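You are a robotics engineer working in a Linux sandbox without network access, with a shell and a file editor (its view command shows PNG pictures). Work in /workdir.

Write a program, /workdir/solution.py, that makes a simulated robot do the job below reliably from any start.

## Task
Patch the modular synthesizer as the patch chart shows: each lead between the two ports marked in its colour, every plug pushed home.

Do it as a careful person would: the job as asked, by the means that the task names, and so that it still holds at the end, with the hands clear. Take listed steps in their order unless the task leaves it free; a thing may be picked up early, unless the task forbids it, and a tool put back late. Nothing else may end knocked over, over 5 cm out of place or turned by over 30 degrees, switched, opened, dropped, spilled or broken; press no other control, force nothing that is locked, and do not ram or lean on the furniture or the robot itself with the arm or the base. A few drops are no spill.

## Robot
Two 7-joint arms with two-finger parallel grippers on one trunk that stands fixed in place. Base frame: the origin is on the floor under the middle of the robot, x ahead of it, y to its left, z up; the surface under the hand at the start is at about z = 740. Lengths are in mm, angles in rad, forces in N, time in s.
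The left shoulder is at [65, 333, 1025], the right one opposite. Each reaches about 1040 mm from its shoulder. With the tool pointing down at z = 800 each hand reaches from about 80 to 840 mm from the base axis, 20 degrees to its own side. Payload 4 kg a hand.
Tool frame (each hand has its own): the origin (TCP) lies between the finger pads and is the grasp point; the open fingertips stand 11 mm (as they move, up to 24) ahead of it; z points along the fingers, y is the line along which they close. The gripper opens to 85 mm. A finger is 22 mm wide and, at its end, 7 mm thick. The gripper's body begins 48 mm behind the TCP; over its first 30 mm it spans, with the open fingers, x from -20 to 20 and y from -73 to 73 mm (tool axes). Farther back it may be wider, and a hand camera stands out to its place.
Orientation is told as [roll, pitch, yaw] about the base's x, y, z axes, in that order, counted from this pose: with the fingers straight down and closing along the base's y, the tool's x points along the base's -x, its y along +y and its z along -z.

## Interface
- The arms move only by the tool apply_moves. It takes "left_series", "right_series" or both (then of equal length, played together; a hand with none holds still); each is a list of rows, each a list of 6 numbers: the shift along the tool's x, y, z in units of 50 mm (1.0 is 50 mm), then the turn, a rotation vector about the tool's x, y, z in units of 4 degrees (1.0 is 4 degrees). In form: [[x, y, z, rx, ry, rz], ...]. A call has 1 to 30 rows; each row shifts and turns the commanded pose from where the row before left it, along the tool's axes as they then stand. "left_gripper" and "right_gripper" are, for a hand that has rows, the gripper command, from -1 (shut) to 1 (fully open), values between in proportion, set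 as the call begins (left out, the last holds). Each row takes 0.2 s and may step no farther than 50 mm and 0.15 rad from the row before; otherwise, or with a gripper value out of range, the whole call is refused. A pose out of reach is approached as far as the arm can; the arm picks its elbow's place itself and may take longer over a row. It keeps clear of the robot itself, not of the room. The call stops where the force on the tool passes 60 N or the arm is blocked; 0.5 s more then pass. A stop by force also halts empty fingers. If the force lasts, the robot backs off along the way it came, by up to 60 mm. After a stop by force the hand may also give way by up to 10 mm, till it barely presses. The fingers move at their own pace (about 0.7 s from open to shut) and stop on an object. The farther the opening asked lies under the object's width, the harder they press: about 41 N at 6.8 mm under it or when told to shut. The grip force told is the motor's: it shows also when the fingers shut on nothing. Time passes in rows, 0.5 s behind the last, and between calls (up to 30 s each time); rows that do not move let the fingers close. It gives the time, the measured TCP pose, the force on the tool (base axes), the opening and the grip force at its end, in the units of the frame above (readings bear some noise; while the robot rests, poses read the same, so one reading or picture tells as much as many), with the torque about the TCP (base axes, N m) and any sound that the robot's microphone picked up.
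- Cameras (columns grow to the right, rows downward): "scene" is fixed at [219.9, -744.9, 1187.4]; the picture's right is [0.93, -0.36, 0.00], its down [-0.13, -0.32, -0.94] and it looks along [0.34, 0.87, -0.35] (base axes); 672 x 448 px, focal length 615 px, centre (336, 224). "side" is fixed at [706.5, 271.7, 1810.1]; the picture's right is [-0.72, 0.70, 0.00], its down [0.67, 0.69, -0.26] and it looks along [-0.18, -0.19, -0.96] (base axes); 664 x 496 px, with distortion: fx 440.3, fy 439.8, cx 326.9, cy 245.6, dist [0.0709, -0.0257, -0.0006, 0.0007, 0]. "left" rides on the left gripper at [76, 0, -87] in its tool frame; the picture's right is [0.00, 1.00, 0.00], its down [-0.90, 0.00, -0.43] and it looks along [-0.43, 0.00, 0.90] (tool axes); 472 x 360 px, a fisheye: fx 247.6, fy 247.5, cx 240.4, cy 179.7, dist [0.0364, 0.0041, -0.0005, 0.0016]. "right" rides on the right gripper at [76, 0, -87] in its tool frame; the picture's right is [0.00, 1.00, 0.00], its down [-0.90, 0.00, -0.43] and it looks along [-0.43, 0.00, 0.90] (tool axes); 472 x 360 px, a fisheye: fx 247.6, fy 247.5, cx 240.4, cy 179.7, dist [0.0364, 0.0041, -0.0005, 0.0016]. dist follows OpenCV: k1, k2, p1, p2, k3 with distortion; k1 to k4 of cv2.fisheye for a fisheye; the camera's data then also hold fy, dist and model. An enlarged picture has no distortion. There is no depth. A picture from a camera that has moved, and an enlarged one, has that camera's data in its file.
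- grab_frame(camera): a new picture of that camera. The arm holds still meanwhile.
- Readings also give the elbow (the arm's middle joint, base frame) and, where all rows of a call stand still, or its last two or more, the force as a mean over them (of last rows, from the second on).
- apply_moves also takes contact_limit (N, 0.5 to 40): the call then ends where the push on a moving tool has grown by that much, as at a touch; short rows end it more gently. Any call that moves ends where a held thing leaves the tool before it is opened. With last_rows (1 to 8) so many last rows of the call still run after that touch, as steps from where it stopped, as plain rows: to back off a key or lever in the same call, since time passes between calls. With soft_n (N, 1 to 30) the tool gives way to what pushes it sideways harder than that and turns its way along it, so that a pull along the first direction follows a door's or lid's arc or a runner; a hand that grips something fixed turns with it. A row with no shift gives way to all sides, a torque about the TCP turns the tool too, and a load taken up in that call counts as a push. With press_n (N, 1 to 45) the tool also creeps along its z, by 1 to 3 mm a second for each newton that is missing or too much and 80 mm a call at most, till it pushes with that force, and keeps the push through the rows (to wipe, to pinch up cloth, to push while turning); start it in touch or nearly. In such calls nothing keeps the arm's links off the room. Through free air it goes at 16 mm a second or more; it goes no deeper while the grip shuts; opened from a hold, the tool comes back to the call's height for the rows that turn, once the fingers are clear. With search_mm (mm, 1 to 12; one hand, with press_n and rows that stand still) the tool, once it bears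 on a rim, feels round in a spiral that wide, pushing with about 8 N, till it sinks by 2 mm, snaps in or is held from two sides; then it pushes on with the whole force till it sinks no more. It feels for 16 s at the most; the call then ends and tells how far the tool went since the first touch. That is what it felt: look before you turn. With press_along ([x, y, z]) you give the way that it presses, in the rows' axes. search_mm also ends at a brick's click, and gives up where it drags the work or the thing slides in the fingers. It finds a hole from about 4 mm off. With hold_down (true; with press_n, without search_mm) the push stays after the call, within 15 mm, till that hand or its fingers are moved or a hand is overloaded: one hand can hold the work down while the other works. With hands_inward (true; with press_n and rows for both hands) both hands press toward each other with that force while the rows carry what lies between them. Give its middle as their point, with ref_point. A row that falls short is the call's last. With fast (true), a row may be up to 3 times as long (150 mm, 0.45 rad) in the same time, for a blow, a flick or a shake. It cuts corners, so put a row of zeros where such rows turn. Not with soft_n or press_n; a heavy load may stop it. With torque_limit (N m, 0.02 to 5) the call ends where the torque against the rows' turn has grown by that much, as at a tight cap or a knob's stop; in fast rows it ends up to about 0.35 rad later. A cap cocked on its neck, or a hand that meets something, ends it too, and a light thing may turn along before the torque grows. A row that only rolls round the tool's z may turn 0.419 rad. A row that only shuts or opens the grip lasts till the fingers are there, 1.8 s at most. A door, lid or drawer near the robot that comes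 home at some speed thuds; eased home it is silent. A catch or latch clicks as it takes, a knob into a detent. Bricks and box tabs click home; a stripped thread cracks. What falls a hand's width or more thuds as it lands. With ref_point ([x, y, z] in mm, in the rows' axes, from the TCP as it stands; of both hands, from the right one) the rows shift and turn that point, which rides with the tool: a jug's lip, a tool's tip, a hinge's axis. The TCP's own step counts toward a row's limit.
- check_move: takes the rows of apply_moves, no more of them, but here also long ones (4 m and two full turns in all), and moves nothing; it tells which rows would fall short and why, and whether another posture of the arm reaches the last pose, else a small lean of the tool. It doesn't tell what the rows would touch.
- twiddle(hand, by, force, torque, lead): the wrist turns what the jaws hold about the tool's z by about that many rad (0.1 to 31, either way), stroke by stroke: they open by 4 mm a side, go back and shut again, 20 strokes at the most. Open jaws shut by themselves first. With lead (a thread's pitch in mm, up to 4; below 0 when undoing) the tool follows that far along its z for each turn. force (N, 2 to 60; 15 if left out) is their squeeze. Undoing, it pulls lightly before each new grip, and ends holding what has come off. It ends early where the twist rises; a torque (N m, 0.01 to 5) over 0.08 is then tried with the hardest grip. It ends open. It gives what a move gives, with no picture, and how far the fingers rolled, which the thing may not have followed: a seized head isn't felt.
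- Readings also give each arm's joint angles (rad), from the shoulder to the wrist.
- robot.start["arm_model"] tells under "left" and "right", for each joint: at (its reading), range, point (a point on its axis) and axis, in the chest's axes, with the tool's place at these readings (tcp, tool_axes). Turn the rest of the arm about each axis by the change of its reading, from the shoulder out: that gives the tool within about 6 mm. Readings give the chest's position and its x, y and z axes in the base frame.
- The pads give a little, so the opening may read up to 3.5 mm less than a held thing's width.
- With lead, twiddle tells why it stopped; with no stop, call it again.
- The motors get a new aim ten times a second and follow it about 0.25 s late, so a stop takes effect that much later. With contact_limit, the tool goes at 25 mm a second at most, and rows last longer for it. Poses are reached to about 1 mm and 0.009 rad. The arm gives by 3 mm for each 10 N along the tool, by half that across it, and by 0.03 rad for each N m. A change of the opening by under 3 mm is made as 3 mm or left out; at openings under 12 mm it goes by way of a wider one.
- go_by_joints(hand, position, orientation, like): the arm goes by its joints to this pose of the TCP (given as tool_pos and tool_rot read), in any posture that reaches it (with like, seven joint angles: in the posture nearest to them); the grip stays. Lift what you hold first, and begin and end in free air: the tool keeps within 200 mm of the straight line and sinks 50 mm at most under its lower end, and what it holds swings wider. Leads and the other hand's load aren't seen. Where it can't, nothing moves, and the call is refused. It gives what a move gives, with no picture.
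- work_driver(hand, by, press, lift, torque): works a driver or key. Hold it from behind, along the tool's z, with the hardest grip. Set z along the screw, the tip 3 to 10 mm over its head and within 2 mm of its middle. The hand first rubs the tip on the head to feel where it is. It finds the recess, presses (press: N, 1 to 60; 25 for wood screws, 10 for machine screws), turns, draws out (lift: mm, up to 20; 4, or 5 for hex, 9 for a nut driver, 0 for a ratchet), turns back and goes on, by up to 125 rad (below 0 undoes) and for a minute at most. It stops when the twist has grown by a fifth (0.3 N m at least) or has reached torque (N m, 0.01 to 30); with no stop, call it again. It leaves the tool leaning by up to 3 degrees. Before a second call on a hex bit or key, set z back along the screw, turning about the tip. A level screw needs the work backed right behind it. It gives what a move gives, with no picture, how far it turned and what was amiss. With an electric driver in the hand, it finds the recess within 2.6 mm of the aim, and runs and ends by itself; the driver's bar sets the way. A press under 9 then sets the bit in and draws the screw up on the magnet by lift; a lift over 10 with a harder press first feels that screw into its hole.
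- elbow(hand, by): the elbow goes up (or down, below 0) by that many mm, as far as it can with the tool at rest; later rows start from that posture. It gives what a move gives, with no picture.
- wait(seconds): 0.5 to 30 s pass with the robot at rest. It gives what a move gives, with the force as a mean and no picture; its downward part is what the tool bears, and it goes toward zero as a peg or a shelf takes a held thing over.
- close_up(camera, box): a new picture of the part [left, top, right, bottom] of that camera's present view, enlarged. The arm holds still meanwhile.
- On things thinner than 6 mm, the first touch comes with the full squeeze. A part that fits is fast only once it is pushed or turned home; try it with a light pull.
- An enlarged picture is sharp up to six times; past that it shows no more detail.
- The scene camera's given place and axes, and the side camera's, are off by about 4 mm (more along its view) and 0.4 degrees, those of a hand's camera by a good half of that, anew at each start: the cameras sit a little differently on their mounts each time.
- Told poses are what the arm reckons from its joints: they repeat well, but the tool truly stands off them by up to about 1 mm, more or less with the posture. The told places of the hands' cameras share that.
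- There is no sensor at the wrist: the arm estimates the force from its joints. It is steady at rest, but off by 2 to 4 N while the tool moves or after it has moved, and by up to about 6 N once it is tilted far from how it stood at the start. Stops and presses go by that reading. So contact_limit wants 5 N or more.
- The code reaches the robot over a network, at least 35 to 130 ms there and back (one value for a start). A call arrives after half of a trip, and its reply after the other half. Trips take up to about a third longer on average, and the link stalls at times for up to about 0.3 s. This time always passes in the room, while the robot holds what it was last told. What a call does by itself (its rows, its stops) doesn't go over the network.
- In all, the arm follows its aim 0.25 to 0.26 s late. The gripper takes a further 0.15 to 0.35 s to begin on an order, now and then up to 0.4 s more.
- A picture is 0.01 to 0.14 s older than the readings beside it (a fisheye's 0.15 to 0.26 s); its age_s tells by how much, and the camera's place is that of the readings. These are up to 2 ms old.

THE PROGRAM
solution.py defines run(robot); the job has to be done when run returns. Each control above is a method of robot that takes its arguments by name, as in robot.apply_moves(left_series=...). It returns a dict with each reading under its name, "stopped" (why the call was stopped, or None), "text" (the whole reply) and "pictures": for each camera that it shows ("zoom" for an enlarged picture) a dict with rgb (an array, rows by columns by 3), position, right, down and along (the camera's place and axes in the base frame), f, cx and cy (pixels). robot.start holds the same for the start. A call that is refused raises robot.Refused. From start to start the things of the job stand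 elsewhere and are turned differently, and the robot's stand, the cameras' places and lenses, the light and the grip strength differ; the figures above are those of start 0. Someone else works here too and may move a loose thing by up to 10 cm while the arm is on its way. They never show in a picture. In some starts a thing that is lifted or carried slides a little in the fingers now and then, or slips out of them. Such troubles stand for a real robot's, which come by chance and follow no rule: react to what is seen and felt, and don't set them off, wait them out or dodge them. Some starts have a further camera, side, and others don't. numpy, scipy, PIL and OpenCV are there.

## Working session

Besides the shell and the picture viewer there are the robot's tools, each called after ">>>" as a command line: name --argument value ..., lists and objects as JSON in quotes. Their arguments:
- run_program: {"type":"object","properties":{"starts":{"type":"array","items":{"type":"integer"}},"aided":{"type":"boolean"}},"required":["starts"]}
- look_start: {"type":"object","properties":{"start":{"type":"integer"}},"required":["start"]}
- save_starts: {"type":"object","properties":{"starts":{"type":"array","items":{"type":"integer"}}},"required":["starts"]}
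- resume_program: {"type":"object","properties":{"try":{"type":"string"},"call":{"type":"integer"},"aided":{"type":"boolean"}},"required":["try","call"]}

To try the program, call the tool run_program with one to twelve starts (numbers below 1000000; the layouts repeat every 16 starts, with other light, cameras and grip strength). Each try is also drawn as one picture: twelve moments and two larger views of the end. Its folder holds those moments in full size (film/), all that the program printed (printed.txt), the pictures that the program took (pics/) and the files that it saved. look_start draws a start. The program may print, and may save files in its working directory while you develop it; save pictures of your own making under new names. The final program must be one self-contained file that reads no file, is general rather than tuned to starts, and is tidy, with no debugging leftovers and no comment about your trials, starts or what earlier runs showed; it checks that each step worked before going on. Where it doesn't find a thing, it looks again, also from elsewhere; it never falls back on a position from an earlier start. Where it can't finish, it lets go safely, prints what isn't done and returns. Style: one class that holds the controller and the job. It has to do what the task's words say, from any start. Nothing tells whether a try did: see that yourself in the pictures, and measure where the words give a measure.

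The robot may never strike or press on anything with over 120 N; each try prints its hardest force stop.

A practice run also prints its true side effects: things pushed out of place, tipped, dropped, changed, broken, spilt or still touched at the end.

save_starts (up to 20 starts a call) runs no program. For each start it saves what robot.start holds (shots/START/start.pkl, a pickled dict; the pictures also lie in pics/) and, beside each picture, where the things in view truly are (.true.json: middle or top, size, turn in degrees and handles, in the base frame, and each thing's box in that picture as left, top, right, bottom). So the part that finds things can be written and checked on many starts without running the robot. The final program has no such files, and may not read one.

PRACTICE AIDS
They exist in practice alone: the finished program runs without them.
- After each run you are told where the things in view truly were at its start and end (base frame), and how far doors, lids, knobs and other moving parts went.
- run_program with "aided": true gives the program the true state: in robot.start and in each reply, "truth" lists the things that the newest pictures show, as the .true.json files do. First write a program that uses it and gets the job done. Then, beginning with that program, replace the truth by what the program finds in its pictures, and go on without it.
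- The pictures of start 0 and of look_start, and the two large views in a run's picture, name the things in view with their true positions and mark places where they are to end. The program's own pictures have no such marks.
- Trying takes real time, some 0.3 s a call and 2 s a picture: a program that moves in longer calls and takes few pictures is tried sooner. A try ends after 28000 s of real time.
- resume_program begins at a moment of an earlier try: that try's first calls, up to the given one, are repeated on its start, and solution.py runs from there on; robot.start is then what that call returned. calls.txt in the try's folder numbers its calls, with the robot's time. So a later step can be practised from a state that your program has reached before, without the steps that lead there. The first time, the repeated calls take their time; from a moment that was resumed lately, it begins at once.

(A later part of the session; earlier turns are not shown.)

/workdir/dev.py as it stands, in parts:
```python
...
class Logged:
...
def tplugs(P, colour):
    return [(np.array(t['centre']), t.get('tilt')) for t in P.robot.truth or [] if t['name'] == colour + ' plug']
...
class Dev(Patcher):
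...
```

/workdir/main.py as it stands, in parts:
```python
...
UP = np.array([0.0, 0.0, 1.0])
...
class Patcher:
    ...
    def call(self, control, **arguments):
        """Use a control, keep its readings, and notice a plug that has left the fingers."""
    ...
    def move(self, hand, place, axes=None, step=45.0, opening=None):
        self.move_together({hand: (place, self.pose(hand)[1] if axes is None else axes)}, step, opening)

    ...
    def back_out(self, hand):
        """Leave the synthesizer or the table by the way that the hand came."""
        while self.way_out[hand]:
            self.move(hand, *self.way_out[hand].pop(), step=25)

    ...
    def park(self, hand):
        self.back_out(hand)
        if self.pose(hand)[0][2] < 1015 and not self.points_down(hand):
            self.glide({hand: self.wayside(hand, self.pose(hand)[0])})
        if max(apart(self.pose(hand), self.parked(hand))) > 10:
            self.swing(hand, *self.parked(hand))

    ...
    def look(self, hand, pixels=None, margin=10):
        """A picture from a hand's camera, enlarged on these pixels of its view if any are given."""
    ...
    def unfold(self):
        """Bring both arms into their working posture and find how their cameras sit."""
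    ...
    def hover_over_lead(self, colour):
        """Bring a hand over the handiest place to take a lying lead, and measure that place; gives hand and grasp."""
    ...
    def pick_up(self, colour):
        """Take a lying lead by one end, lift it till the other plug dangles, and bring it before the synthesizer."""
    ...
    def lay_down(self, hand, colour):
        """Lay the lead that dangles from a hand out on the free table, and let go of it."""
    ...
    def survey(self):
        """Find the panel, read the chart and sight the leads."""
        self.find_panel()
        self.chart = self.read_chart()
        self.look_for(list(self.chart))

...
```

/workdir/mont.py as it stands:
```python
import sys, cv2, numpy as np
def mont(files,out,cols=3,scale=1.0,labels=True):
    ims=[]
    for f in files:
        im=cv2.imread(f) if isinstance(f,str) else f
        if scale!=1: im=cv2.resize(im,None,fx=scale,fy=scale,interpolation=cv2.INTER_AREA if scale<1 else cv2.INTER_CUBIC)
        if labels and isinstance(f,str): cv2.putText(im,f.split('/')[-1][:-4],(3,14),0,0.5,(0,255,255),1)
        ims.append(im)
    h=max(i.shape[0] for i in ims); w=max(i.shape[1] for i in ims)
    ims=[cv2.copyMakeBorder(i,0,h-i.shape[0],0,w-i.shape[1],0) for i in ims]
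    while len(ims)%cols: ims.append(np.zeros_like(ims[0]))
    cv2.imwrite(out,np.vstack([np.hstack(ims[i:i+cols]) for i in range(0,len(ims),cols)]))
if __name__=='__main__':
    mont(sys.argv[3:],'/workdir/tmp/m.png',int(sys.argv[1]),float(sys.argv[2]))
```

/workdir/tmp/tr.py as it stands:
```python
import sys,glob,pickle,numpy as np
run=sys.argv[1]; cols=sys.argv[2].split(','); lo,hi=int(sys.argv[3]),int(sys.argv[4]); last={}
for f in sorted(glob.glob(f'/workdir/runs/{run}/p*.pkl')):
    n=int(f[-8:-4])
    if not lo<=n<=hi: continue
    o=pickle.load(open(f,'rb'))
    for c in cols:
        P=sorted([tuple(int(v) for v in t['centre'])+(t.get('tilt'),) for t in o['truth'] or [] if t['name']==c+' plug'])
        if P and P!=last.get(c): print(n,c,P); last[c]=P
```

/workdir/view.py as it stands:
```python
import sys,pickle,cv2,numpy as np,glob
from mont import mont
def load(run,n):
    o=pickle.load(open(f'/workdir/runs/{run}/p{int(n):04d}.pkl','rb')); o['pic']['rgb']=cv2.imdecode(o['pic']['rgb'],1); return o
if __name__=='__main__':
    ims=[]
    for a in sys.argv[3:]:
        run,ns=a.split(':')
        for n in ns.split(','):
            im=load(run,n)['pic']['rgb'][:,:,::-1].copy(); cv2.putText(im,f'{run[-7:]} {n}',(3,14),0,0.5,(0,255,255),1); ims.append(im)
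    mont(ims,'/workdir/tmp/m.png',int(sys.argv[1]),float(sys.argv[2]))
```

```bash
cd /workdir && sed -n '530,562p' runs/026_start68/log.txt | cut -c1-130 | grep -v "^[0-9]* close"; sed -n '640,708p' runs/026_start68/log.txt | sed 's/q\[.*el\[[^]]*\]//; s/the commanded pose.*//' | cut -c1-260
```

```text
## grasps 0.3s c4.6 a0.0 s105 [540.7 -94.2] lean[ 0. -2.]; c4.8 a0.4 s90 [540.9 -79.2] lean[ 0. -4.]; c5.0 a0.8 s60 [543.1 -49.3] 
384 t821 apply |r n9 [540.  -93.3 815.9] w14.5 F[ 0. -3. -1.] q[ 0.9  0.8  0.7  1.5  2.5 -0.9  1.6] el[ 272.  -97. 1304.] 
385 t824 apply |r n10 [540.5 -93.4 775.8] w14.5 F[ 1. -1.  1.] q[ 0.8  0.9  0.7  1.6  2.5 -0.9  1.7] el[ 286.  -87. 1283.] 
386 t827 apply |r n17 [540.6 -93.2 764.7] w14.5 F[-1. -2.  1.] q[ 0.8  0.9  0.6  1.6  2.5 -0.8  1.7] el[ 291.  -85. 1277.] stopped
387 t828 apply |r n9 [540.8 -93.1 764.7] w14.5 F[ 1. -3.  2.] q[ 0.8  0.9  0.6  1.6  2.5 -0.8  1.7] el[ 291.  -85. 1277.] stopped 
388 t829 apply |r n2 [540.8 -93.2 764.8] w14.5 F[ 1. -3.  1.] q[ 0.8  0.9  0.6  1.6  2.5 -0.8  1.7] el[ 291.  -85. 1277.] 
## touch -0.2
389 t830 apply |r n1 [540.9 -92.9 765.5] w2.7 F[ 2. -1.  2.] q[ 0.8  0.9  0.6  1.6  2.5 -0.8  1.7] el[ 291.  -85. 1278.] 
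390 t832 apply |r n8 [539.7 -94.  826.8] w2.4 F[ 2. -2.  0.] q[ 0.9  0.8  0.7  1.5  2.6 -1.   1.6] el[ 267.  -99. 1310.] 
391 t835 apply |r n12 [ 539.4  -93.5 1069.6] w2.4 F[ 1. -2. -2.] q[ 0.8  0.6  0.8  1.1  2.7 -1.6  1.4] el[ 229. -151. 1366.] 
392 t837 go_by |r n0 [ 420.   -92.9 1070.5] w2.4 F[ 1. -1. -1.] q[ 1.2  0.4  1.   1.5  2.8 -1.5  1.3] el[ 120. -181. 1414.] 
## STEP green {'left': None, 'right': 'across'}
393 t847 go_by |r n0 [ 400.1  -70.  1069.7] w1.2 F[ 0. -2. -1.] q[ 1.3  0.4  1.   1.5  2.8 -1.5 -1.9] el[ 105. -172. 1412.] 
394 t850 go_by |l n0 [399.8 144.9 934.9] w19.6 F[ 4.  4. -0.] q[ 0.1  0.5  0.3  2.2  2.  -1.3 -0.5] el[ 266.  323. 1392.] 
395 t852 apply |l n3 [355.4 103.2 870.2] w39.6 F[3. 2. 0.] q[ 0.1  0.6  0.3  2.4  1.7 -1.1 -0.2] el[ 312.  308. 1361.] 
397 t853 apply |l n3 [445.  102.6 870.3] w39.6 F[ 3.  3. -0.] q[ 0.1  0.7  0.3  2.1  1.8 -1.2 -0.4] el[ 335.  300. 1342.] 
399 t855 apply |l n5 [330.  153.4 869.9] w39.6 F[ 3.  1. -1.] q[-0.   0.6  0.3  2.4  1.9 -1.2 -0. ] el[ 316.  343. 1359.] MARGIN j
401 t857 apply |l n5 [469.8 151.8 870.1] w39.6 F[2. 2. 0.] q[ 0.   0.8  0.3  2.   1.9 -1.3 -0.4] el[ 349.  326. 1331.] 
## TROUBLE no green plug was seen dangling
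## STEP green {'left': None, 'right': 'across'}
403 t858 go_by |l n0 [465.1 193.7 920.7] w39.6 F[ 3.  0. -2.] q[-0.   0.5  0.4  2.3  1.6 -1.1 -0.4] el[ 262.  339. 1394.] 
404 t863 go_by |l n0 [ 459.9  234.4 1015.4] w39.6 F[ 2.  1. -0.] q[ 1.4  0.1  1.8  2.5  1.5 -0.9 -0.9] el[  84.  280. 1442.] MARGI
405 t867 go_by |l n0 [ 449.9  317.7 1070. ] w39.6 F[ 1.  1. -2.] q[ 0.8  0.3  1.3  1.6  2.7 -1.5 -1.3] el[ 160.  236. 1423.] 
406 t870 go_by |l n0 [400.  145.4 934.7] w39.6 F[ 2.  3. -0.] q[ 0.1  0.5  0.3  2.2  2.  -1.3 -0.5] el[ 265.  322. 1392.] 
407 t871 apply |l n3 [354.1 102.9 870.2] w39.6 F[ 5.  3. -1.] q[ 0.1  0.6  0.3  2.4  1.7 -1.1 -0.2] el[ 312.  308. 1361.] 
## TROUBLE the lead slipped out of the right hand
## STEP green {'left': None, 'right': None}
408 t873 go_by |l n0 [377.8 156.3 983.1] w39.6 F[ 2.  2. -0.] q[ 0.4  0.2  0.8  2.5  1.8 -1.1 -0.6] el[ 139.  302. 1437.] MARGIN j
## TROUBLE the left arm was stopped: stopped (right hand): the held thing left the tool; the commanded pose is now the measured on
469 t992 wait 
## press 30 0.0 off [ 0.7 -0.6 -2. ] rot [-0.8 -1.8  0.4]
470 t993 apply |l n1 [640.5 118.3 817.2] w19.6 F[1. 3. 2.]  
471 t994 apply |l n4 [611.1 127.4 858.7] w19.6 F[ 2.  2. -1.]  
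472 t995 go_by |l n0 [572.3 138.1 894.1] w19.6 F[2. 3. 0.]  
473 close_up {'camera': 'left', 'box': [192, 123, 293, 231]}
## standing (2, 1) green 0.68 1.5
## STEP green {'left': None, 'right': 'upright'}
474 t999 go_by |l n0 [529.5 200.8 955.8] w19.6 F[3. 1. 1.]  MARGIN j4 0.09 
475 t1000 go_by |l n0 [511.1 227.3 982.3] w19.6 F[ 2.  2. -1.]  MARGIN j4 0.13 
476 t1005 go_by |l n0 [ 450.4  316.8 1070. ] w19.6 F[ 0.  1. -2.]  
477 t1007 go_by |r n0 [572.5  -4.  894. ] w8.8 F[ 1. -3. -1.]  
478 t1009 go_by |r n0 [568.7   6.3 894.1] w8.8 F[ 3. -4. -1.]  
479 close_up {'camera': 'right', 'box': [74, 122, 319, 248]}
## register right (4, 1) 1.4 [651.7  18.4 789.2] [-0.1  0.3]
480 t1010 go_by |r n0 [609.6  12.  858.2] w8.8 F[ 1. -2. -1.]  
## azimuth 10 held err [-7.7 -0.9  1.7] tilt 1
481 t1011 apply |r n4 [639.8  15.7 842. ] w8.8 F[ 1. -4. -2.]  
482 t1029 apply |r n5 [639.1  21.9 832.1] w9.2 F[ 0. -8. 10.]  the right tool went since the first touch: [-0.8, 5.8, -3.2]
## press 30 13.1 off [ 0.1  5.5 13.1] rot [-0.6  1.  -1.7]
## TROUBLE the green plug did not go home
## STEP green {'left': None, 'right': 'upright'}
483 t1030 apply |r n2 [638.1  18.5 837.2] w8.8 F[ 2. -2. -1.]  
484 t1031 apply |r n3 [609.4  11.5 858.9] w8.8 F[ 4. -2. -2.]  
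485 t1032 go_by |r n0 [569.7   5.5 894.6] w8.8 F[ 2. -1.  0.]  
486 close_up {'camera': 'right', 'box': [74, 123, 318, 248]}
## register right (4, 1) 0.4 [652.   18.1 789.3] [-0.1  0.3]
487 t1033 go_by |r n0 [610.1  11.2 858.3] w8.8 F[ 2. -2. -0.]  
## azimuth 10 held err [-7.2 -0.8 -1.2] tilt 2
488 t1034 apply |r n4 [640.   16.8 842.4] w8.8 F[ 3. -3.  1.]  
489 t1052 apply |r n5 [635.   14.5 829. ] w8.8 F[ 4. -4.  9.]  the right tool went since the first touch: [-5.2, -1.8, -2.9]
## press 30 9.9 off [-4.3 -1.6  9.9] rot [-0.2  0.6 -0.5]
490 t1053 apply |r n2 [635.3  14.3 829.2] w8.8 F[ 2. -4.  8.]  
491 t1070 apply |r n5 [635.2   8.7 827.2] w8.8 F[ 1. -1.  8.]  the right tool went since the first touch: [-0.2, -5.5, -2.1]
## press 38 8.1 off [-4.1 -7.4  8.1] rot [0.1 1.3 4.2]
492 t1071 apply |r n1 [635.    8.6 827.2] w15.6 F[ 2. -2.  0.]  
493 t1072 apply |r n2 [633.3   8.7 820.1] w15.6 F[ 2. -2.  0.]  
494 t1074 apply |r n1 [633.3   8.6 820. ] w0.0 F[ 3. -2.  0.]  
495 t1075 apply |r n1 [633.3   8.6 820.1] w16.0 F[ 3. -2.  0.]  
## TROUBLE the plug in the jack was missed
## STEP green {'left': None, 'right': None}
496 t1076 apply |r n2 [639.2  15.9 843.4] w16.0 F[ 3. -3.  0.]  
497 t1077 apply |r n3 [609.6  11.1 859.5] w16.0 F[ 2. -2. -1.]  
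498 t1080 go_by |r n0 [581.2 -37.5 896.5] w16.0 F[ 3. -1. -1.]  
499 t1083 go_by |r n0 [553.5 -85.8 932. ] w16.0 F[ 1. -2. -1.]  
500 t1086 go_by |r n0 [ 530.  -127.1  965. ] w16.0 F[ 0. -2. -1.]  
501 t1090 go_by |r n0 [ 449.9 -265.3 1070.2] w16.0 F[-1. -2.  0.]  
502 t1092 go_by |l n0 [ 481.2  272.2 1026.3] w19.6 F[0. 2. 2.]  
503 t1094 go_by |l n0 [502.9 241.  995.5] w19.6 F[3. 3. 1.]  
504 t1096 go_by |l n0 [512.1 227.1 981.3] w19.6 F[2. 3. 1.]  MARGIN j4 0.14 
505 t1100 go_by |l n0 [555.2 163.6 919.5] w19.6 F[2. 2. 2.]  MARGIN j4 0.12 
506 t1101 go_by |l n0 [574.2 135.9 893.2] w19.6 F[1. 4. 2.]  
507 close_up {'camera': 'left', 'box': [117, 112, 385, 271]}
## register left (2, 1) 1.0 [652.9 114.7 789.1] [-0.   0.1]
508 t1102 go_by |l n0 [612.5 126.1 858.1] w19.6 F[1. 3. 2.]  
## azimuth -15 held err [-27.2   7.5  39.6] tilt 0
509 t1104 apply |l n1 [611.8 126.5 858.6] w23.6 F[2. 3. 0.]  
510 t1106 apply |l n8 [640.1 118.8 818.6] w23.6 F[1. 3. 1.]  
511 t1108 apply |l n1 [640.7 118.3 818.7] w8.8 F[0. 3. 0.]  
512 t1110 apply |l n8 [640.3 118.3 843.7] w8.8 F[1. 1. 0.]  heard: pop
513 t1111 apply |l n3 [611.8 126.8 858.7] w8.8 F[ 2.  3. -0.]  
## STEP green {'left': 'upright', 'right': None}
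514 t1113 go_by |l n0 [574.7 114.5 966.8] w8.8 F[0. 4. 2.]  
515 t1114 go_by |l n0 [ 548.3  105.9 1042.5] w8.8 F[ 1.  3. -1.]  
516 t1120 go_by |l n0 [ 537.1  102.7 1075.1] w8.8 F[1. 3. 1.]  
## TROUBLE go_by_joints was refused: it found no way there; nothing moved
## STEP green {'left': 'upright', 'right': None}
518 t1122 go_by |l n0 [ 489.4   87.2 1075.1] w8.8 F[ 2.  2. -0.]  
## TROUBLE go_by_joints was refused: it found no way there; nothing moved
```

```bash
cd /workdir && sed -n '701,730p' runs/026_start68/log.txt | cut -c1-150; grep -h "^## azimuth" runs/02[236]*/log.txt | grep -v "no truth" | python3 -c "
import sys,re,numpy as np
R=[]
for l in sys.stdin:
    m=re.search(r'err \[(.*)\] tilt (\d+)',l); R.append([*map(float,m.group(1).split()),int(m.group(2))])
R=np.array(R); R=R[np.linalg.norm(R[:,:3],axis=1)<20]; h=np.hypot(R[:,0],R[:,1])
print(len(R),np.percentile(h,[50,75,90,95,100]),np.percentile(R[:,2],[0,5,50,95,100]),np.percentile(R[:,3],[50,75,90,95,100])); print(R[(h>4)|(R[:,3]>4)])"
```

```text
## STEP green {'left': 'upright', 'right': None}
514 t1113 go_by |l n0 [574.7 114.5 966.8] w8.8 F[0. 4. 2.] q[ 0.8  0.4  0.4  2.2 -0.1 -0.4 -0.2] el[ 170.  217. 1415.] 
515 t1114 go_by |l n0 [ 548.3  105.9 1042.5] w8.8 F[ 1.  3. -1.] q[ 1.3  0.2  0.9  2.2 -0.3 -0.1  0.1] el[  90.  252. 1437.] 
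516 t1120 go_by |l n0 [ 537.1  102.7 1075.1] w8.8 F[1. 3. 1.] q[ 1.7  0.1  1.2  2.2 -1.7 -0.1  1.5] el[  64.  274. 1442.] 
## TROUBLE go_by_joints was refused: it found no way there; nothing moved
## STEP green {'left': 'upright', 'right': None}
518 t1122 go_by |l n0 [ 489.4   87.2 1075.1] w8.8 F[ 2.  2. -0.] q[ 2.4  0.1  1.8  2.2 -1.8 -0.2  1.5] el[  28.  283. 1442.] 
## TROUBLE go_by_joints was refused: it found no way there; nothing moved
## STEP green {'left': 'upright', 'right': None}
520 t1124 go_by |l n0 [ 457.7   76.7 1075. ] w8.8 F[ 2.  2. -1.] q[ 2.7  0.1  2.1  2.3 -1.8 -0.2  1.5] el[   6.  291. 1441.] 
521 t1126 go_by |l n0 [ 450.4   74.3 1075.1] w8.8 F[ 3.  1. -0.] q[ 3.   0.1  2.4  2.3 -1.9 -0.   1.8] el[  -1.  302. 1440.] MARGIN j1 0.10 
## TROUBLE go_by_joints was refused: it found no way there; nothing moved
## STEP green {'left': 'upright', 'right': None}
523 t1126 go_by |l n0 [ 437.6   69.7 1075.2] w8.8 F[ 2.  4. -1.] q[ 3.   0.2  2.4  2.3 -1.9 -0.   1.8] el[ -11.  305. 1439.] MARGIN j1 0.03 
## TROUBLE go_by_joints was refused: it found no way there; nothing moved
## STEP green {'left': 'upright', 'right': None}
## TROUBLE go_by_joints was refused: it found no way there; nothing moved
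## STEP green {'left': 'upright', 'right': None}
## TROUBLE go_by_joints was refused: it found no way there; nothing moved
529 t1128 apply |l n1 [ 437.8   69.8 1075. ] w29.6 F[ 1.  4. -1.] q[ 3.   0.2  2.4  2.3 -1.9 -0.   1.8] el[ -10.  305. 1439.] MARGIN j1 0.03 heard: th
530 t1129 apply |r n1 [ 450.  -265.2 1070. ] w29.9 F[-1. -1.  0.] q[ 1.   0.3  1.3  1.6  2.7 -1.5 -1.4] el[ 145. -226. 1424.] 
## STEP black {'left': None, 'right': None}
531 t1143 go_by |l n0 [ 449.5  316.4 1070.1] w29.6 F[ 2.  2. -1.] q[ 0.8  0.3  1.3  1.6  2.7 -1.5 -1.3] el[ 160.  234. 1422.] 
532 t1152 go_by |l n0 [ 747.7  296.1 1029.4] w29.6 F[-1.  2.  1.] q[ 0.2  0.9  0.6  0.6  2.7 -1.6  1.7] el[ 385.  273. 1285.] 
533 close_up {'camera': 'left', 'box': [106, 25, 304, 206]}
## lying black 110 0.74 [786.3 297.1 745. ] no truth; 0.70 [747.  295.4 745. ] no truth;
## grasps 0.3s c0.7 a0.0 s0 [747.  295.4] lean[0. 0.]; c1.0 a0.1 s0 [786.3 297.1] lean[0. 4.]; c4.2 a0.0 s45 [745.9 340.4] lean[0. 0.]; c4.3 a0.0 s60 
534 t1155 apply |l n6 [746.6 296.9 866.6] w17.7 F[ 2.  0. -0.] q[ 0.2  1.1  0.6  0.6  2.6 -1.5  1.7] el[ 435.  265. 1205.] 
535 close_up {'camera': 'left', 'box': [159, 78, 325, 224]}
## lying black 20 0.78 [747.  296.2 745. ] no truth;
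126 [0.92195445 1.40797127 2.1342057  3.34528352 9.9362971 ] [-3.2   -2.075 -0.25   2.     4.9  ] [ 1.  2.  2.  3. 23.]
[[-7.7 -0.9  1.7  1. ]
 [-7.2 -0.8 -1.2  2. ]
 [ 0.3  0.  -1.   7. ]
 [ 5.1  0.8 -2.6  0. ]
 [ 5.8 -2.8 -2.1 12. ]
 [ 8.7 -4.8 -3.2 23. ]]
```

```bash
cd /workdir && python3 view.py 2 1.3 026_start68:479,486,374,447 2>&1 | tail -1; ls runs/026_start68/p04[4-8]*.pkl | tr '\n' ' '
```

```text
FileNotFoundError: [Errno 2] No such file or directory: '/workdir/runs/026_start68/p0374.pkl'
runs/026_start68/p0440.pkl runs/026_start68/p0442.pkl runs/026_start68/p0451.pkl runs/026_start68/p0453.pkl runs/026_start68/p0455.pkl runs/026_start68/p0465.pkl runs/026_start68/p0473.pkl runs/026_start68/p0479.pkl runs/026_start68/p0486.pkl 
```

```bash
cd /workdir && python3 view.py 2 1.2 026_start68:479,465,451,453; grep -n "held err \[ *5.1\|held err \[ *5.8\|held err \[ *8.7" runs/02[236]*/log.txt
```

```text
runs/026_start76/log.txt:236:## azimuth 10 held err [ 5.1  0.8 -2.6] tilt 0
runs/026_start76/log.txt:1064:## azimuth -25 held err [ 5.8 -2.8 -2.1] tilt 12
runs/026_start76/log.txt:1275:## azimuth -25 held err [ 8.7 -4.8 -3.2] tilt 23
```

View /workdir/tmp/m.png

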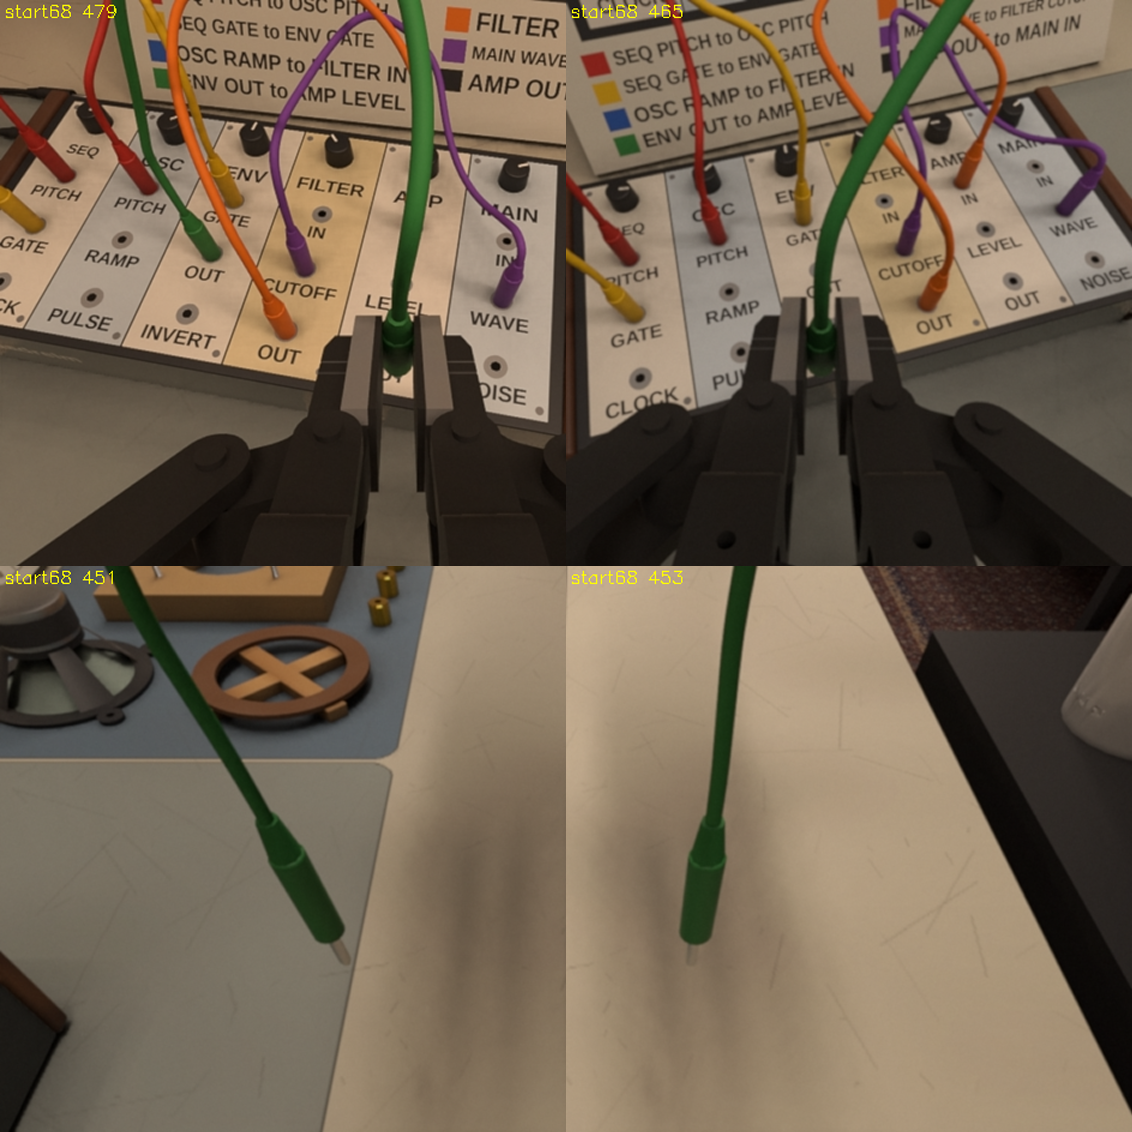

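```bash
cd /workdir && grep -n "^##" runs/026_start76/log.txt | grep -v "standing\|register\|azimuth\|press 30 0.0\|wall\|lying .* 290\|lying .* 60 \|touch\|dangling" | cut -c1-150 | sed -n '14,120p' | grep -v "STEP.*upright\|STEP.*across"
```

```text
144:## STEP yellow {'left': None, 'right': None}
152:## lying yellow 110 0.85 [541.8 -72.1 744.3] err [0.3 1.3 0.3] tilt 90; 0.85 [578.9 -86.5 744.3] err [0.4 1.9 0.3] tilt 90;
153:## grasps 0.3s c4.6 a0.0 s105 [ 543.5 -185. ] lean[0. 0.]; c4.6 a0.0 s105 [ 501.9 -169.1] lean[ 0. -0.]; c4.4 a0.0 s90 [ 548.3 -170.8] lean[0. 0.]
156:## lying yellow 20 0.88 [579.3 -87.  744.3] err [0.9 1.4 0.3] tilt 90;
157:## grasps 0.2s c4.6 a0.0 s105 [ 543.9 -185.8] lean[ 0. -0.]; c4.4 a0.0 s90 [ 548.9 -171.7] lean[0. 0.]; c4.3 a0.0 s75 [ 553.7 -157.5] lean[0. 0.];
183:## TROUBLE the lead slipped out of the right hand
188:## TROUBLE the right arm was stopped: stopped (right hand): the held thing left the tool; the commanded pose is now the measured one
216:## press 30 4.7 off [ 1.  -1.6  4.7] rot [-0.4 -1.8  0.6]
220:## press 38 0.0 off [-0.5 -0.2 -2.5] rot [-2.  -2.2 -1.1]
246:## STEP blue {'left': None, 'right': None}
253:## TROUBLE the blue lead is no longer where it was
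254:## STEP blue {'left': None, 'right': None}
266:## lying blue 110 0.86 [510.7 529.5 744.3] err [-0.8  1.7 -0.7] tilt 90;
267:## grasps 0.2s c144.1 a127.1 s0 [510.7 529.5] lean[-23. -18.]; c191.2 a171.0 s75 [585.3 526.8] lean[ 23. -18.]; c195.0 a177.2 s60 [570.4 525.5] le
282:## TROUBLE the blue lead lay out of the fingers' reach
283:## STEP blue {'left': None, 'right': None}
295:## lying blue 110 0.86 [514.4 517.8 744.3] err [-1.1  1.8 -0.7] tilt 90;
296:## grasps 0.3s c81.2 a75.5 s0 [514.4 517.8] lean[ 23. -18.]; c164.1 a148.3 s45 [559.3 520.5] lean[ 23. -16.]; c168.5 a154.3 s60 [574.1 522.4] lean
311:## TROUBLE the blue lead lay out of the fingers' reach
312:## STEP blue {'left': None, 'right': None}
323:## lying blue 110 0.85 [835.7 515.5 744.3] err [ 1.2 -4.7 -0.7] tilt 90; 0.55 [748.2 524.6 744.3] err [-89.3   4.9  -0.7] tilt 90;
324:## grasps 0.3s c105.2 a86.7 s0 [835.7 515.5] lean[-16.  19.]; c139.9 a127.4 s0 [748.2 524.6] lean[ -8. -19.]; c172.7 a157.6 s60 [776.4 519.6] lean
327:## TROUBLE go_by_joints was refused: it found no way there; nothing moved
328:## STEP blue {'left': None, 'right': None}
340:## lying blue 110 0.75 [480.3 526.8 744.3] err [ 0.8  8.  -1.7] tilt 82;
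341:## grasps 0.2s c121.0 a116.9 s0 [480.3 526.8] lean[-23. -18.]; c123.6 a114.1 s105 [581.9 519.9] lean[ 23. -14.]; c126.8 a117.7 s90 [567.3 516.6] l
356:## TROUBLE the blue lead lay out of the fingers' reach
357:## STEP blue {'left': None, 'right': None}
369:## lying blue 110 0.87 [474.7 543.7 744.3] err [-0.8  2.   0.3] tilt 90;
370:## grasps 0.2s c263.3 a253.8 s105 [578.7 536.3] lean[ 23. -18.]; c268.8 a259.1 s90 [563.9 534.3] lean[ 23. -18.]; c271.4 a261.3 s60 [534.  534.5] 
385:## TROUBLE the blue lead lay out of the fingers' reach
386:## STEP purple {'left': None, 'right': None}
390:## lying purple 110 0.85 [735.4 -82.8 744.3] no truth; 0.83 [773.7 -71.4 744.3] no truth;
391:## grasps 0.3s c1.0 a0.0 s0 [735.4 -82.8] lean[ 0. -2.]; c2.3 a0.9 s0 [773.7 -71.4] lean[-8. -8.]; c4.2 a0.0 s45 [ 747.9 -126.1] lean[ 0. -2.]; c4
394:## lying purple 20 0.90 [735.4 -83.1 744.3] no truth;
395:## grasps 0.2s c2.7 a0.0 s0 [735.4 -83.1] lean[ 0. -2.]; c4.6 a0.0 s75 [ 755.3 -155.3] lean[ 0. -2.]; c4.6 a0.0 s60 [ 751.7 -140.8] lean[ 0. -2.];
472:## STEP orange {'left': None, 'right': None}
479:## TROUBLE the orange lead is no longer where it was
480:## STEP orange {'left': None, 'right': None}
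492:## lying orange 110 0.86 [531.  461.  744.3] err [-0.5  2.  -0.7] tilt 90;
493:## grasps 0.2s c3.8 a0.0 s0 [531. 461.] lean[0. 0.]; c4.3 a0.0 s45 [575.9 458.3] lean[0. 0.]; c4.3 a0.0 s60 [590.8 457.2] lean[ 0. -0.]; c6.5 a0.0
496:## lying orange 20 0.89 [530.8 459.8 744.3] err [-0.7  0.8 -0.7] tilt 90;
497:## grasps 0.2s c4.1 a0.0 s45 [575.7 456.9] lean[0. 0.]; c4.3 a0.0 s60 [590.5 455.4] lean[0. 0.]; c5.4 a0.0 s0 [530.8 459.8] lean[0. 0.];
500:## lying orange 20 0.90 [531.  459.7 744.3] err [-0.5  0.8 -0.7] tilt 90;
501:## grasps 0.2s c2.1 a0.0 s0 [531.  459.7] lean[0. 0.]; c4.2 a0.0 s45 [575.9 457. ] lean[0. 0.]; c4.4 a0.0 s60 [590.8 455.7] lean[0. 0.]; c6.2 a0.0
504:## lying orange 20 0.89 [530.9 459.8 744.3] err [-0.6  0.9 -0.7] tilt 90;
505:## grasps 0.2s c4.1 a0.0 s45 [575.8 457.1] lean[0. 0.]; c4.3 a0.0 s60 [590.6 455.6] lean[0. 0.]; c4.8 a0.0 s0 [530.9 459.8] lean[ 0. -0.];
583:## STEP green {'left': None, 'right': None}
589:## lying green 110 0.85 [655.  -98.1 744.3] err [-0.4  1.3  0.3] tilt 90; 0.85 [693.4 -86.9 744.3] err [-0.   1.5  0.3] tilt 90;
590:## grasps 0.3s c1.2 a0.0 s0 [655.  -98.1] lean[ 0. -0.]; c2.3 a0.0 s0 [693.4 -86.9] lean[0. 0.]; c4.1 a0.0 s45 [ 667.2 -141.4] lean[0. 0.]; c4.2 a
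593:## lying green 20 0.89 [654.8 -98.2 744.3] err [-0.6  1.2  0.3] tilt 90;
594:## grasps 0.2s c1.9 a0.0 s0 [654.8 -98.2] lean[0. 0.]; c4.1 a0.0 s45 [ 667.3 -141.4] lean[0. 0.]; c4.3 a0.0 s60 [ 670.8 -156. ] lean[0. 0.]; c4.4 
673:## STEP black {'left': None, 'right': None}
680:## lying black 110 0.69 [745.6 402.2 744.3] no truth;
681:## grasps 0.2s c0.7 a0.0 s0 [745.6 402.2] lean[ 0. -0.]; c4.9 a0.8 s45 [731.8 445. ] lean[8. 4.]; c5.3 a1.0 s60 [727.3 459.2] lean[16.  2.]; c6.6 
684:## lying black 20 0.71 [746.3 403.  744.3] no truth;
685:## grasps 0.2s c0.8 a0.0 s0 [746.3 403. ] lean[ 0. -0.]; c5.2 a1.0 s45 [733.2 446. ] lean[16. -0.]; c5.6 a1.2 s60 [728.6 460.2] lean[16.  4.]; c6.
827:## STEP blue {'left': None, 'right': None}
840:## lying blue 110 0.86 [478.8 531.7 744.3] err [-0.6  2.  -0.7] tilt 90;
841:## grasps 0.3s c161.6 a157.2 s75 [552.9 522.3] lean[ 23. -16.]; c158.3 a153.8 s90 [567.7 524.3] lean[ 23. -16.]; c164.7 a160.3 s60 [537.9 521.7] l
856:## TROUBLE the blue lead lay out of the fingers' reach
857:## STEP blue {'left': None, 'right': None}
869:## lying blue 110 0.86 [481.6 451.6 744.3] err [-0.9  2.3 -0.7] tilt 90;
870:## grasps 0.3s c2.8 a0.0 s0 [481.6 451.6] lean[0. 0.]; c4.1 a0.0 s45 [525.  463.1] lean[ 0. -2.]; c4.6 a0.5 s60 [539.3 467.6] lean[ 8. -4.]; c6.5 
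873:## lying blue 20 0.90 [482.4 450.2 744.3] err [-0.   0.8 -0.7] tilt 90;
874:## grasps 0.2s c4.0 a0.0 s0 [482.4 450.2] lean[0. 0.]; c4.0 a0.0 s45 [525.9 461.7] lean[ 0. -2.]; c4.6 a0.5 s60 [540.2 466.2] lean[ 8. -4.]; c6.5 
950:## press 30 15.1 off [ 3.8  0.5 15.1] rot [ 0.3  1.2 -1.4]
951:## TROUBLE the blue plug did not go home
963:## press 30 11.1 off [ 3.6 -3.5 11.1] rot [-0.6  3.6  0.3]
964:## TROUBLE the blue plug did not go home
965:## STEP blue {'left': None, 'right': 'askew'}
969:## TROUBLE go_by_joints was refused: it found no way there; nothing moved
970:## STEP blue {'left': None, 'right': 'askew'}
```

```bash
cd /workdir && python3 tmp/tr.py 026_start76 blue,orange 0 300 | head -60; grep -n "" runs/026_start76/log.txt | sed -n '54,76p' | cut -c1-110
```

```text
3 blue [(572, 347, 744, 90), (611, 339, 744, 90)]
3 orange [(681, 374, 744, 90), (720, 372, 744, 90)]
52 blue [(483, 544, 745, 89), (809, 509, 747, 77)]
52 orange [(580, 530, 745, 89), (887, 483, 745, 87)]
54 blue [(477, 541, 745, 90), (805, 509, 747, 78)]
54 orange [(585, 519, 745, 90), (880, 475, 746, 84)]
56 blue [(485, 535, 745, 90), (806, 488, 747, 77)]
56 orange [(568, 488, 745, 89), (868, 472, 745, 90)]
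65 blue [(479, 542, 745, 93), (798, 504, 745, 89)]
65 orange [(529, 543, 745, 87), (866, 537, 746, 83)]
67 blue [(476, 542, 745, 90), (795, 496, 745, 90)]
67 orange [(530, 544, 746, 83), (867, 532, 746, 83)]
69 blue [(482, 541, 745, 90), (801, 492, 744, 90)]
69 orange [(528, 544, 746, 83), (861, 510, 745, 87)]
81 blue [(507, 531, 745, 90), (836, 527, 745, 90)]
81 orange [(538, 538, 745, 86), (875, 544, 745, 90)]
89 blue [(510, 528, 745, 90), (837, 519, 745, 90)]
89 orange [(539, 538, 745, 87), (874, 531, 745, 90)]
209 blue [(514, 516, 745, 90), (837, 514, 745, 90)]
209 orange [(536, 541, 745, 90), (868, 536, 745, 90)]
229 blue [(520, 485, 746, 84), (840, 515, 745, 89)]
229 orange [(533, 526, 745, 89), (864, 543, 745, 90)]
230 blue [(519, 490, 745, 88), (843, 520, 745, 88)]
230 orange [(532, 525, 745, 89), (864, 544, 745, 90)]
231 blue [(516, 498, 747, 79), (844, 524, 745, 88)]
231 orange [(531, 530, 746, 89), (864, 544, 744, 90)]
233 blue [(506, 520, 745, 90), (836, 520, 745, 90)]
233 orange [(532, 544, 745, 90), (868, 544, 745, 89)]
240 blue [(498, 501, 745, 89), (819, 507, 745, 90)]
240 orange [(530, 534, 745, 90), (856, 528, 745, 90)]
241 blue [(500, 497, 745, 90), (821, 509, 745, 90)]
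241 orange [(526, 543, 750, 76), (846, 522, 745, 90)]
242 blue [(500, 495, 745, 90), (821, 512, 745, 90)]
242 orange [(529, 531, 745, 90), (851, 522, 745, 90)]
244 blue [(478, 519, 746, 82), (808, 524, 745, 90)]
244 orange [(535, 505, 745, 87), (860, 544, 745, 90)]
260 blue [(474, 542, 744, 90), (805, 520, 745, 90)]
260 orange [(529, 501, 745, 90), (836, 542, 745, 90)]
280 blue [(478, 531, 745, 90), (804, 521, 745, 90)]
280 orange [(530, 459, 745, 90), (835, 542, 745, 90)]
54:## STEP red {'left': None, 'right': None}
55:35 t61 go_by |r n0 [ 449.7 -264.9 1070.2] w85.0 F[ 0. -1.  2.] q[ 1.   0.3  1.3  1.6  2.7 -1.5 -1.4] el[ 14
56:36 t70 go_by |l n0 [ 453.7  322.4 1030.1] w85.0 F[-0.  0.  1.] q[ 0.8  0.3  1.1  1.7  2.8 -1.3  1.8] el[ 16
57:37 close_up {'camera': 'left', 'box': [147, 21, 342, 205]}
58:## lying red 110 0.87 [489.8 324.9 744.3] err [-2.1  0.4  0.3] tilt 90; 0.87 [450.  322.6 744.3] err [-1.9 
59:## grasps 0.4s c3.9 a0.0 s45 [447.8 367.6] lean[0. 0.]; c4.3 a0.0 s45 [487.3 369.8] lean[0. 0.]; c4.0 a0.0 
60:38 t72 apply |l n5 [448.7 368.3 911.2] w15.0 F[-0.  0.  1.] q[ 0.6  0.5  1.   1.9  2.7 -1.   2.1] el[ 231. 
61:39 close_up {'camera': 'left', 'box': [174, 96, 309, 234]}
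62:## lying red 20 0.89 [451.2 322.2 744.3] err [-0.8 -0.3  0.3] tilt 90;
63:## grasps 0.2s c3.9 a0.0 s45 [448.7 367.1] lean[ 0. -0.]; c4.0 a0.0 s60 [447.3 382. ] lean[0. 0.]; c4.2 a0.
64:40 t75 apply |l n6 [448.1 366.4 815.2] w15.0 F[-1.  1.  1.] q[ 0.5  0.7  0.8  2.   2.4 -0.8  2.3] el[ 295. 
65:41 t77 apply |l n10 [448.2 366.6 775. ] w15.0 F[-2. -0. -1.] q[ 0.4  0.7  0.7  2.1  2.3 -0.7  2.4] el[ 324.
66:42 t80 apply |l n17 [448.8 366.  764.4] w15.0 F[-1.  1.  0.] q[ 0.4  0.8  0.7  2.1  2.3 -0.6  2.4] el[ 331.
67:43 t81 apply |l n10 [448.7 365.9 764.4] w15.0 F[-1.  1.  1.] q[ 0.4  0.8  0.7  2.1  2.3 -0.6  2.4] el[ 331.
68:44 t82 apply |l n2 [448.8 366.  764.4] w15.0 F[-1.  1.  0.] q[ 0.4  0.7  0.7  2.1  2.3 -0.6  2.4] el[ 331. 
69:## touch 0.6
70:45 t83 apply |l n1 [449.3 366.2 764.5] w2.8 F[ 2.  3. -0.] q[ 0.4  0.7  0.7  2.1  2.3 -0.6  2.4] el[ 331.  
71:46 t85 apply |l n8 [447.7 368.  825.4] w2.8 F[-3.  1.  1.] q[ 0.5  0.6  0.8  2.   2.5 -0.8  2.3] el[ 287.  
72:47 t89 apply |l n15 [ 448.2  366.  1130.2] w2.8 F[ 0.  1. -1.] q[ 0.7  0.3  1.1  1.4  2.9 -1.6  1.9] el[ 15
73:48 t90 go_by |l n0 [ 419.7  367.4 1130. ] w2.8 F[ 1.  2. -1.] q[ 1.   0.2  1.4  1.5  2.9 -1.6  1.9] el[ 129
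74:## STEP red {'left': 'across', 'right': None}
75:49 t102 go_by |l n0 [ 400.    70.1 1130.2] w2.8 F[-1.  2. -1.] q[ 1.3  0.4  1.   1.3  2.8 -1.7 -1.9] el[ 10
76:50 t105 go_by |r n0 [ 399.7 -145.3  935.2] w85.0 F[ 1. -2.  2.] q[ 0.1  0.5  0.3  2.2  2.  -1.3 -0.5] el[ 2
```

```bash
cd /workdir && grep -n "grab_frame {'camera': 'left'" runs/026_start76/log.txt | head -20 | tr '\n' ' '; ls runs/026_start76 | head -70 | tr '\n' ' '
```

```text
11:9 grab_frame {'camera': 'left'} 13:11 grab_frame {'camera': 'left'} 18:15 grab_frame {'camera': 'left'} 21:18 grab_frame {'camera': 'left'} 27:24 grab_frame {'camera': 'left'} 257:189 grab_frame {'camera': 'left'} 286:209 grab_frame {'camera': 'left'} 315:229 grab_frame {'camera': 'left'} 332:240 grab_frame {'camera': 'left'} 360:260 grab_frame {'camera': 'left'} 483:351 grab_frame {'camera': 'left'} 831:580 grab_frame {'camera': 'left'} 860:600 grab_frame {'camera': 'left'} calls.txt film film.png log.txt map.npy p0003.pkl p0005.pkl p0009.pkl p0011.pkl p0012.pkl p0015.pkl p0016.pkl p0018.pkl p0019.pkl p0024.pkl p0025.pkl p0026.pkl p0027.pkl p0028.pkl p0031.pkl p0032.pkl p0033.pkl p0034.pkl p0037.pkl p0039.pkl p0052.pkl p0054.pkl p0056.pkl p0065.pkl p0067.pkl p0069.pkl p0081.pkl p0089.pkl p0095.pkl p0103.pkl p0110.pkl p0112.pkl p0125.pkl p0127.pkl p0129.pkl p0140.pkl p0142.pkl p0144.pkl p0154.pkl p0166.pkl p0172.pkl p0180.pkl p0186.pkl p0189.pkl p0190.pkl p0191.pkl p0193.pkl p0209.pkl p0210.pkl p0211.pkl p0213.pkl p0229.pkl p0230.pkl p0231.pkl p0233.pkl p0240.pkl p0241.pkl p0242.pkl p0244.pkl p0260.pkl p0261.pkl p0262.pkl p0264.pkl p0280.pkl p0282.pkl 
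```

```bash
cd /workdir && python3 view.py 3 1.0 026_start76:24,189,209,229,260,351; sed -n '266,283p' runs/026_start76/log.txt | sed 's/q\[.*el\[[^]]*\]//; s/the commanded pose.*//' | cut -c1-150
```

```text
## lying blue 110 0.86 [510.7 529.5 744.3] err [-0.8  1.7 -0.7] tilt 90;
## grasps 0.2s c144.1 a127.1 s0 [510.7 529.5] lean[-23. -18.]; c191.2 a171.0 s75 [585.3 526.8] lean[ 23. -18.]; c195.0 a177.2 s60 [570.4 525.5] lean[ 
194 t402 go_by |l n0 [ 510.6  425.9 1030.4] w19.6 F[ 0. -1.  0.]  
195 t404 apply |l n7 [510.8 481.3 849.8] w0.0 F[-0.  1.  1.]  
196 t406 apply |l n7 [510.9 510.6 789.8] w0.0 F[1. 2. 0.]  
197 t410 apply |l n23 [511.1 531.2 789.5] w0.0 F[ 0. -0.  1.]  stopped in row 17 (left hand): the force on the tool changed by as much as was asked; 
198 t411 apply |l n10 [511.  531.2 789.6] w0.0 F[0. 0. 1.]  stopped in row 4 (left hand): the force on the tool changed by as much as was asked; 
199 t412 apply |l n2 [511.4 528.4 789.5] w0.0 F[-0.  1.  1.]  
200 t413 apply |l n4 [510.8 528.7 773.3] w0.0 F[0. 1. 1.]  
201 t415 apply |l n17 [511.  529.3 769.4] w0.0 F[2. 2. 1.]  stopped in row 6 (left hand): the force on the tool changed by as much as was asked; 
202 t416 apply |l n14 [511.1 528.6 769.3] w0.0 F[0. 2. 2.]  stopped in row 4 (left hand): the force on the tool changed by as much as was asked; 
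203 t417 apply |l n2 [511.4 528.4 770.3] w0.0 F[0. 2. 0.]  
## touch 5.8
204 t422 apply |l n18 [511.  453.3 770.1] w0.0 F[1. 2. 0.]  
205 t423 apply |l n5 [510.3 441.1 849.4] w0.0 F[0. 1. 1.]  
206 t426 apply |l n11 [ 510.8  424.6 1030.5] w0.0 F[ 0.  2. -0.]  
## TROUBLE the blue lead lay out of the fingers' reach
## STEP blue {'left': None, 'right': None}
```

View /workdir/tmp/m.png

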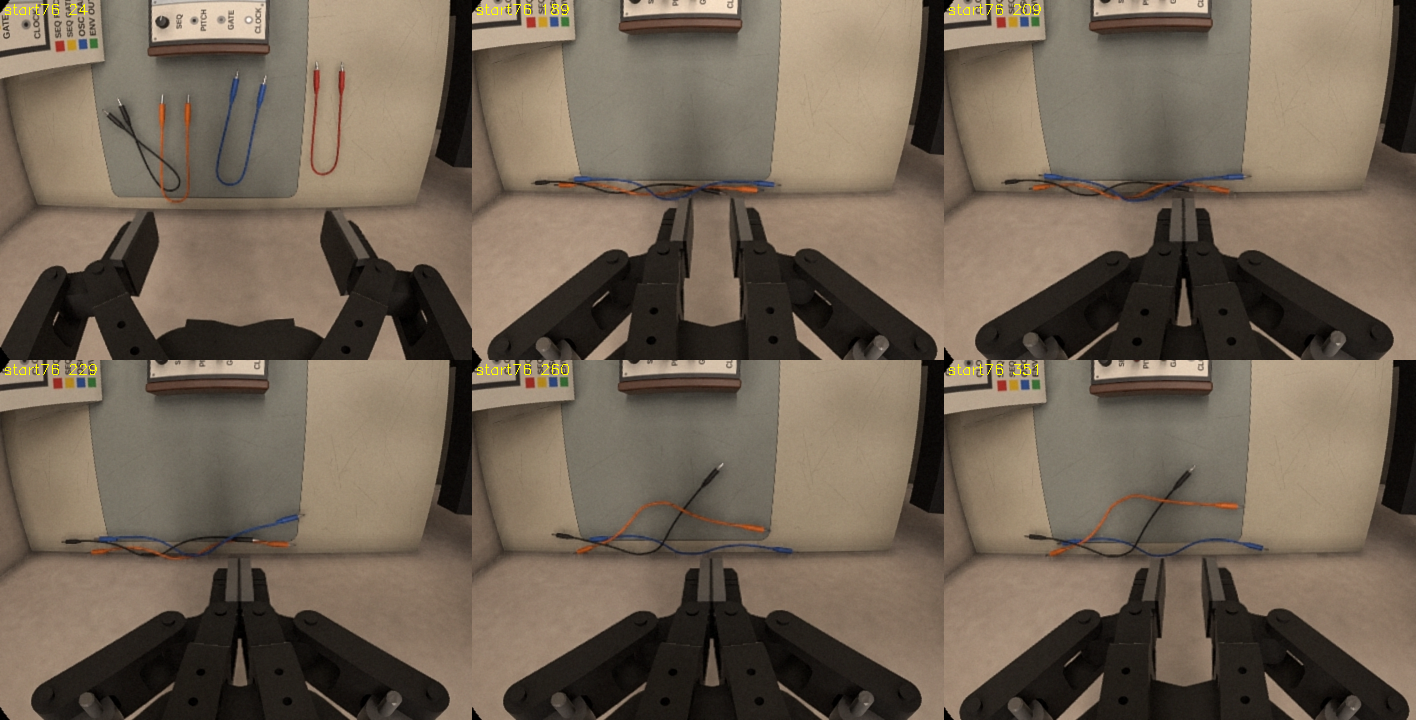

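```bash
cd /workdir && cat > tmp/exp2.py <<'E'

def run(robot):
    P = Dev(Logged(robot)); P.colour = 'red'
    def snap(tag):
        P.look('left'); T = {c: sorted(tuple(int(v) for v in p[:2]) for p, _ in tplugs(P, c)) for c in ('red', 'blue', 'orange')}
        print(tag, round(P.state['time_s']), T)
    P.unfold(); P.survey(); snap('survey')
    P.park('right'); 
    for k in range(2):
        P.call('wait', seconds=20); snap('idle')
    S = dict(P.sighted)
    hand, g = P.hover_over_lead('red'); snap('hover red')
    P.move('left', g['pose'][0] + 15 * UP, g['pose'][1]); P.call('wait', seconds=10); snap('low red')
    P.back_out('left'); P.sighted = dict(S)
    P.pick_up('red'); snap('picked red'); P.call('wait', seconds=10); snap('later')
    P.lay_down('left', 'red'); snap('laid')
    hand, g = P.hover_over_lead('black'); snap('hover black')
    P.move('left', g['pose'][0] + 15 * UP, g['pose'][1]); P.call('wait', seconds=10); snap('low black')
    P.back_out('left'); P.sighted['black'] = S['black']
    P.pick_up('black'); snap('picked black'); P.call('wait', seconds=10); snap('later')
    P.lay_down('left', 'black'); snap('laid')
E
cat main.py dev.py tmp/exp2.py > solution.py
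```

```text
(no output)
```

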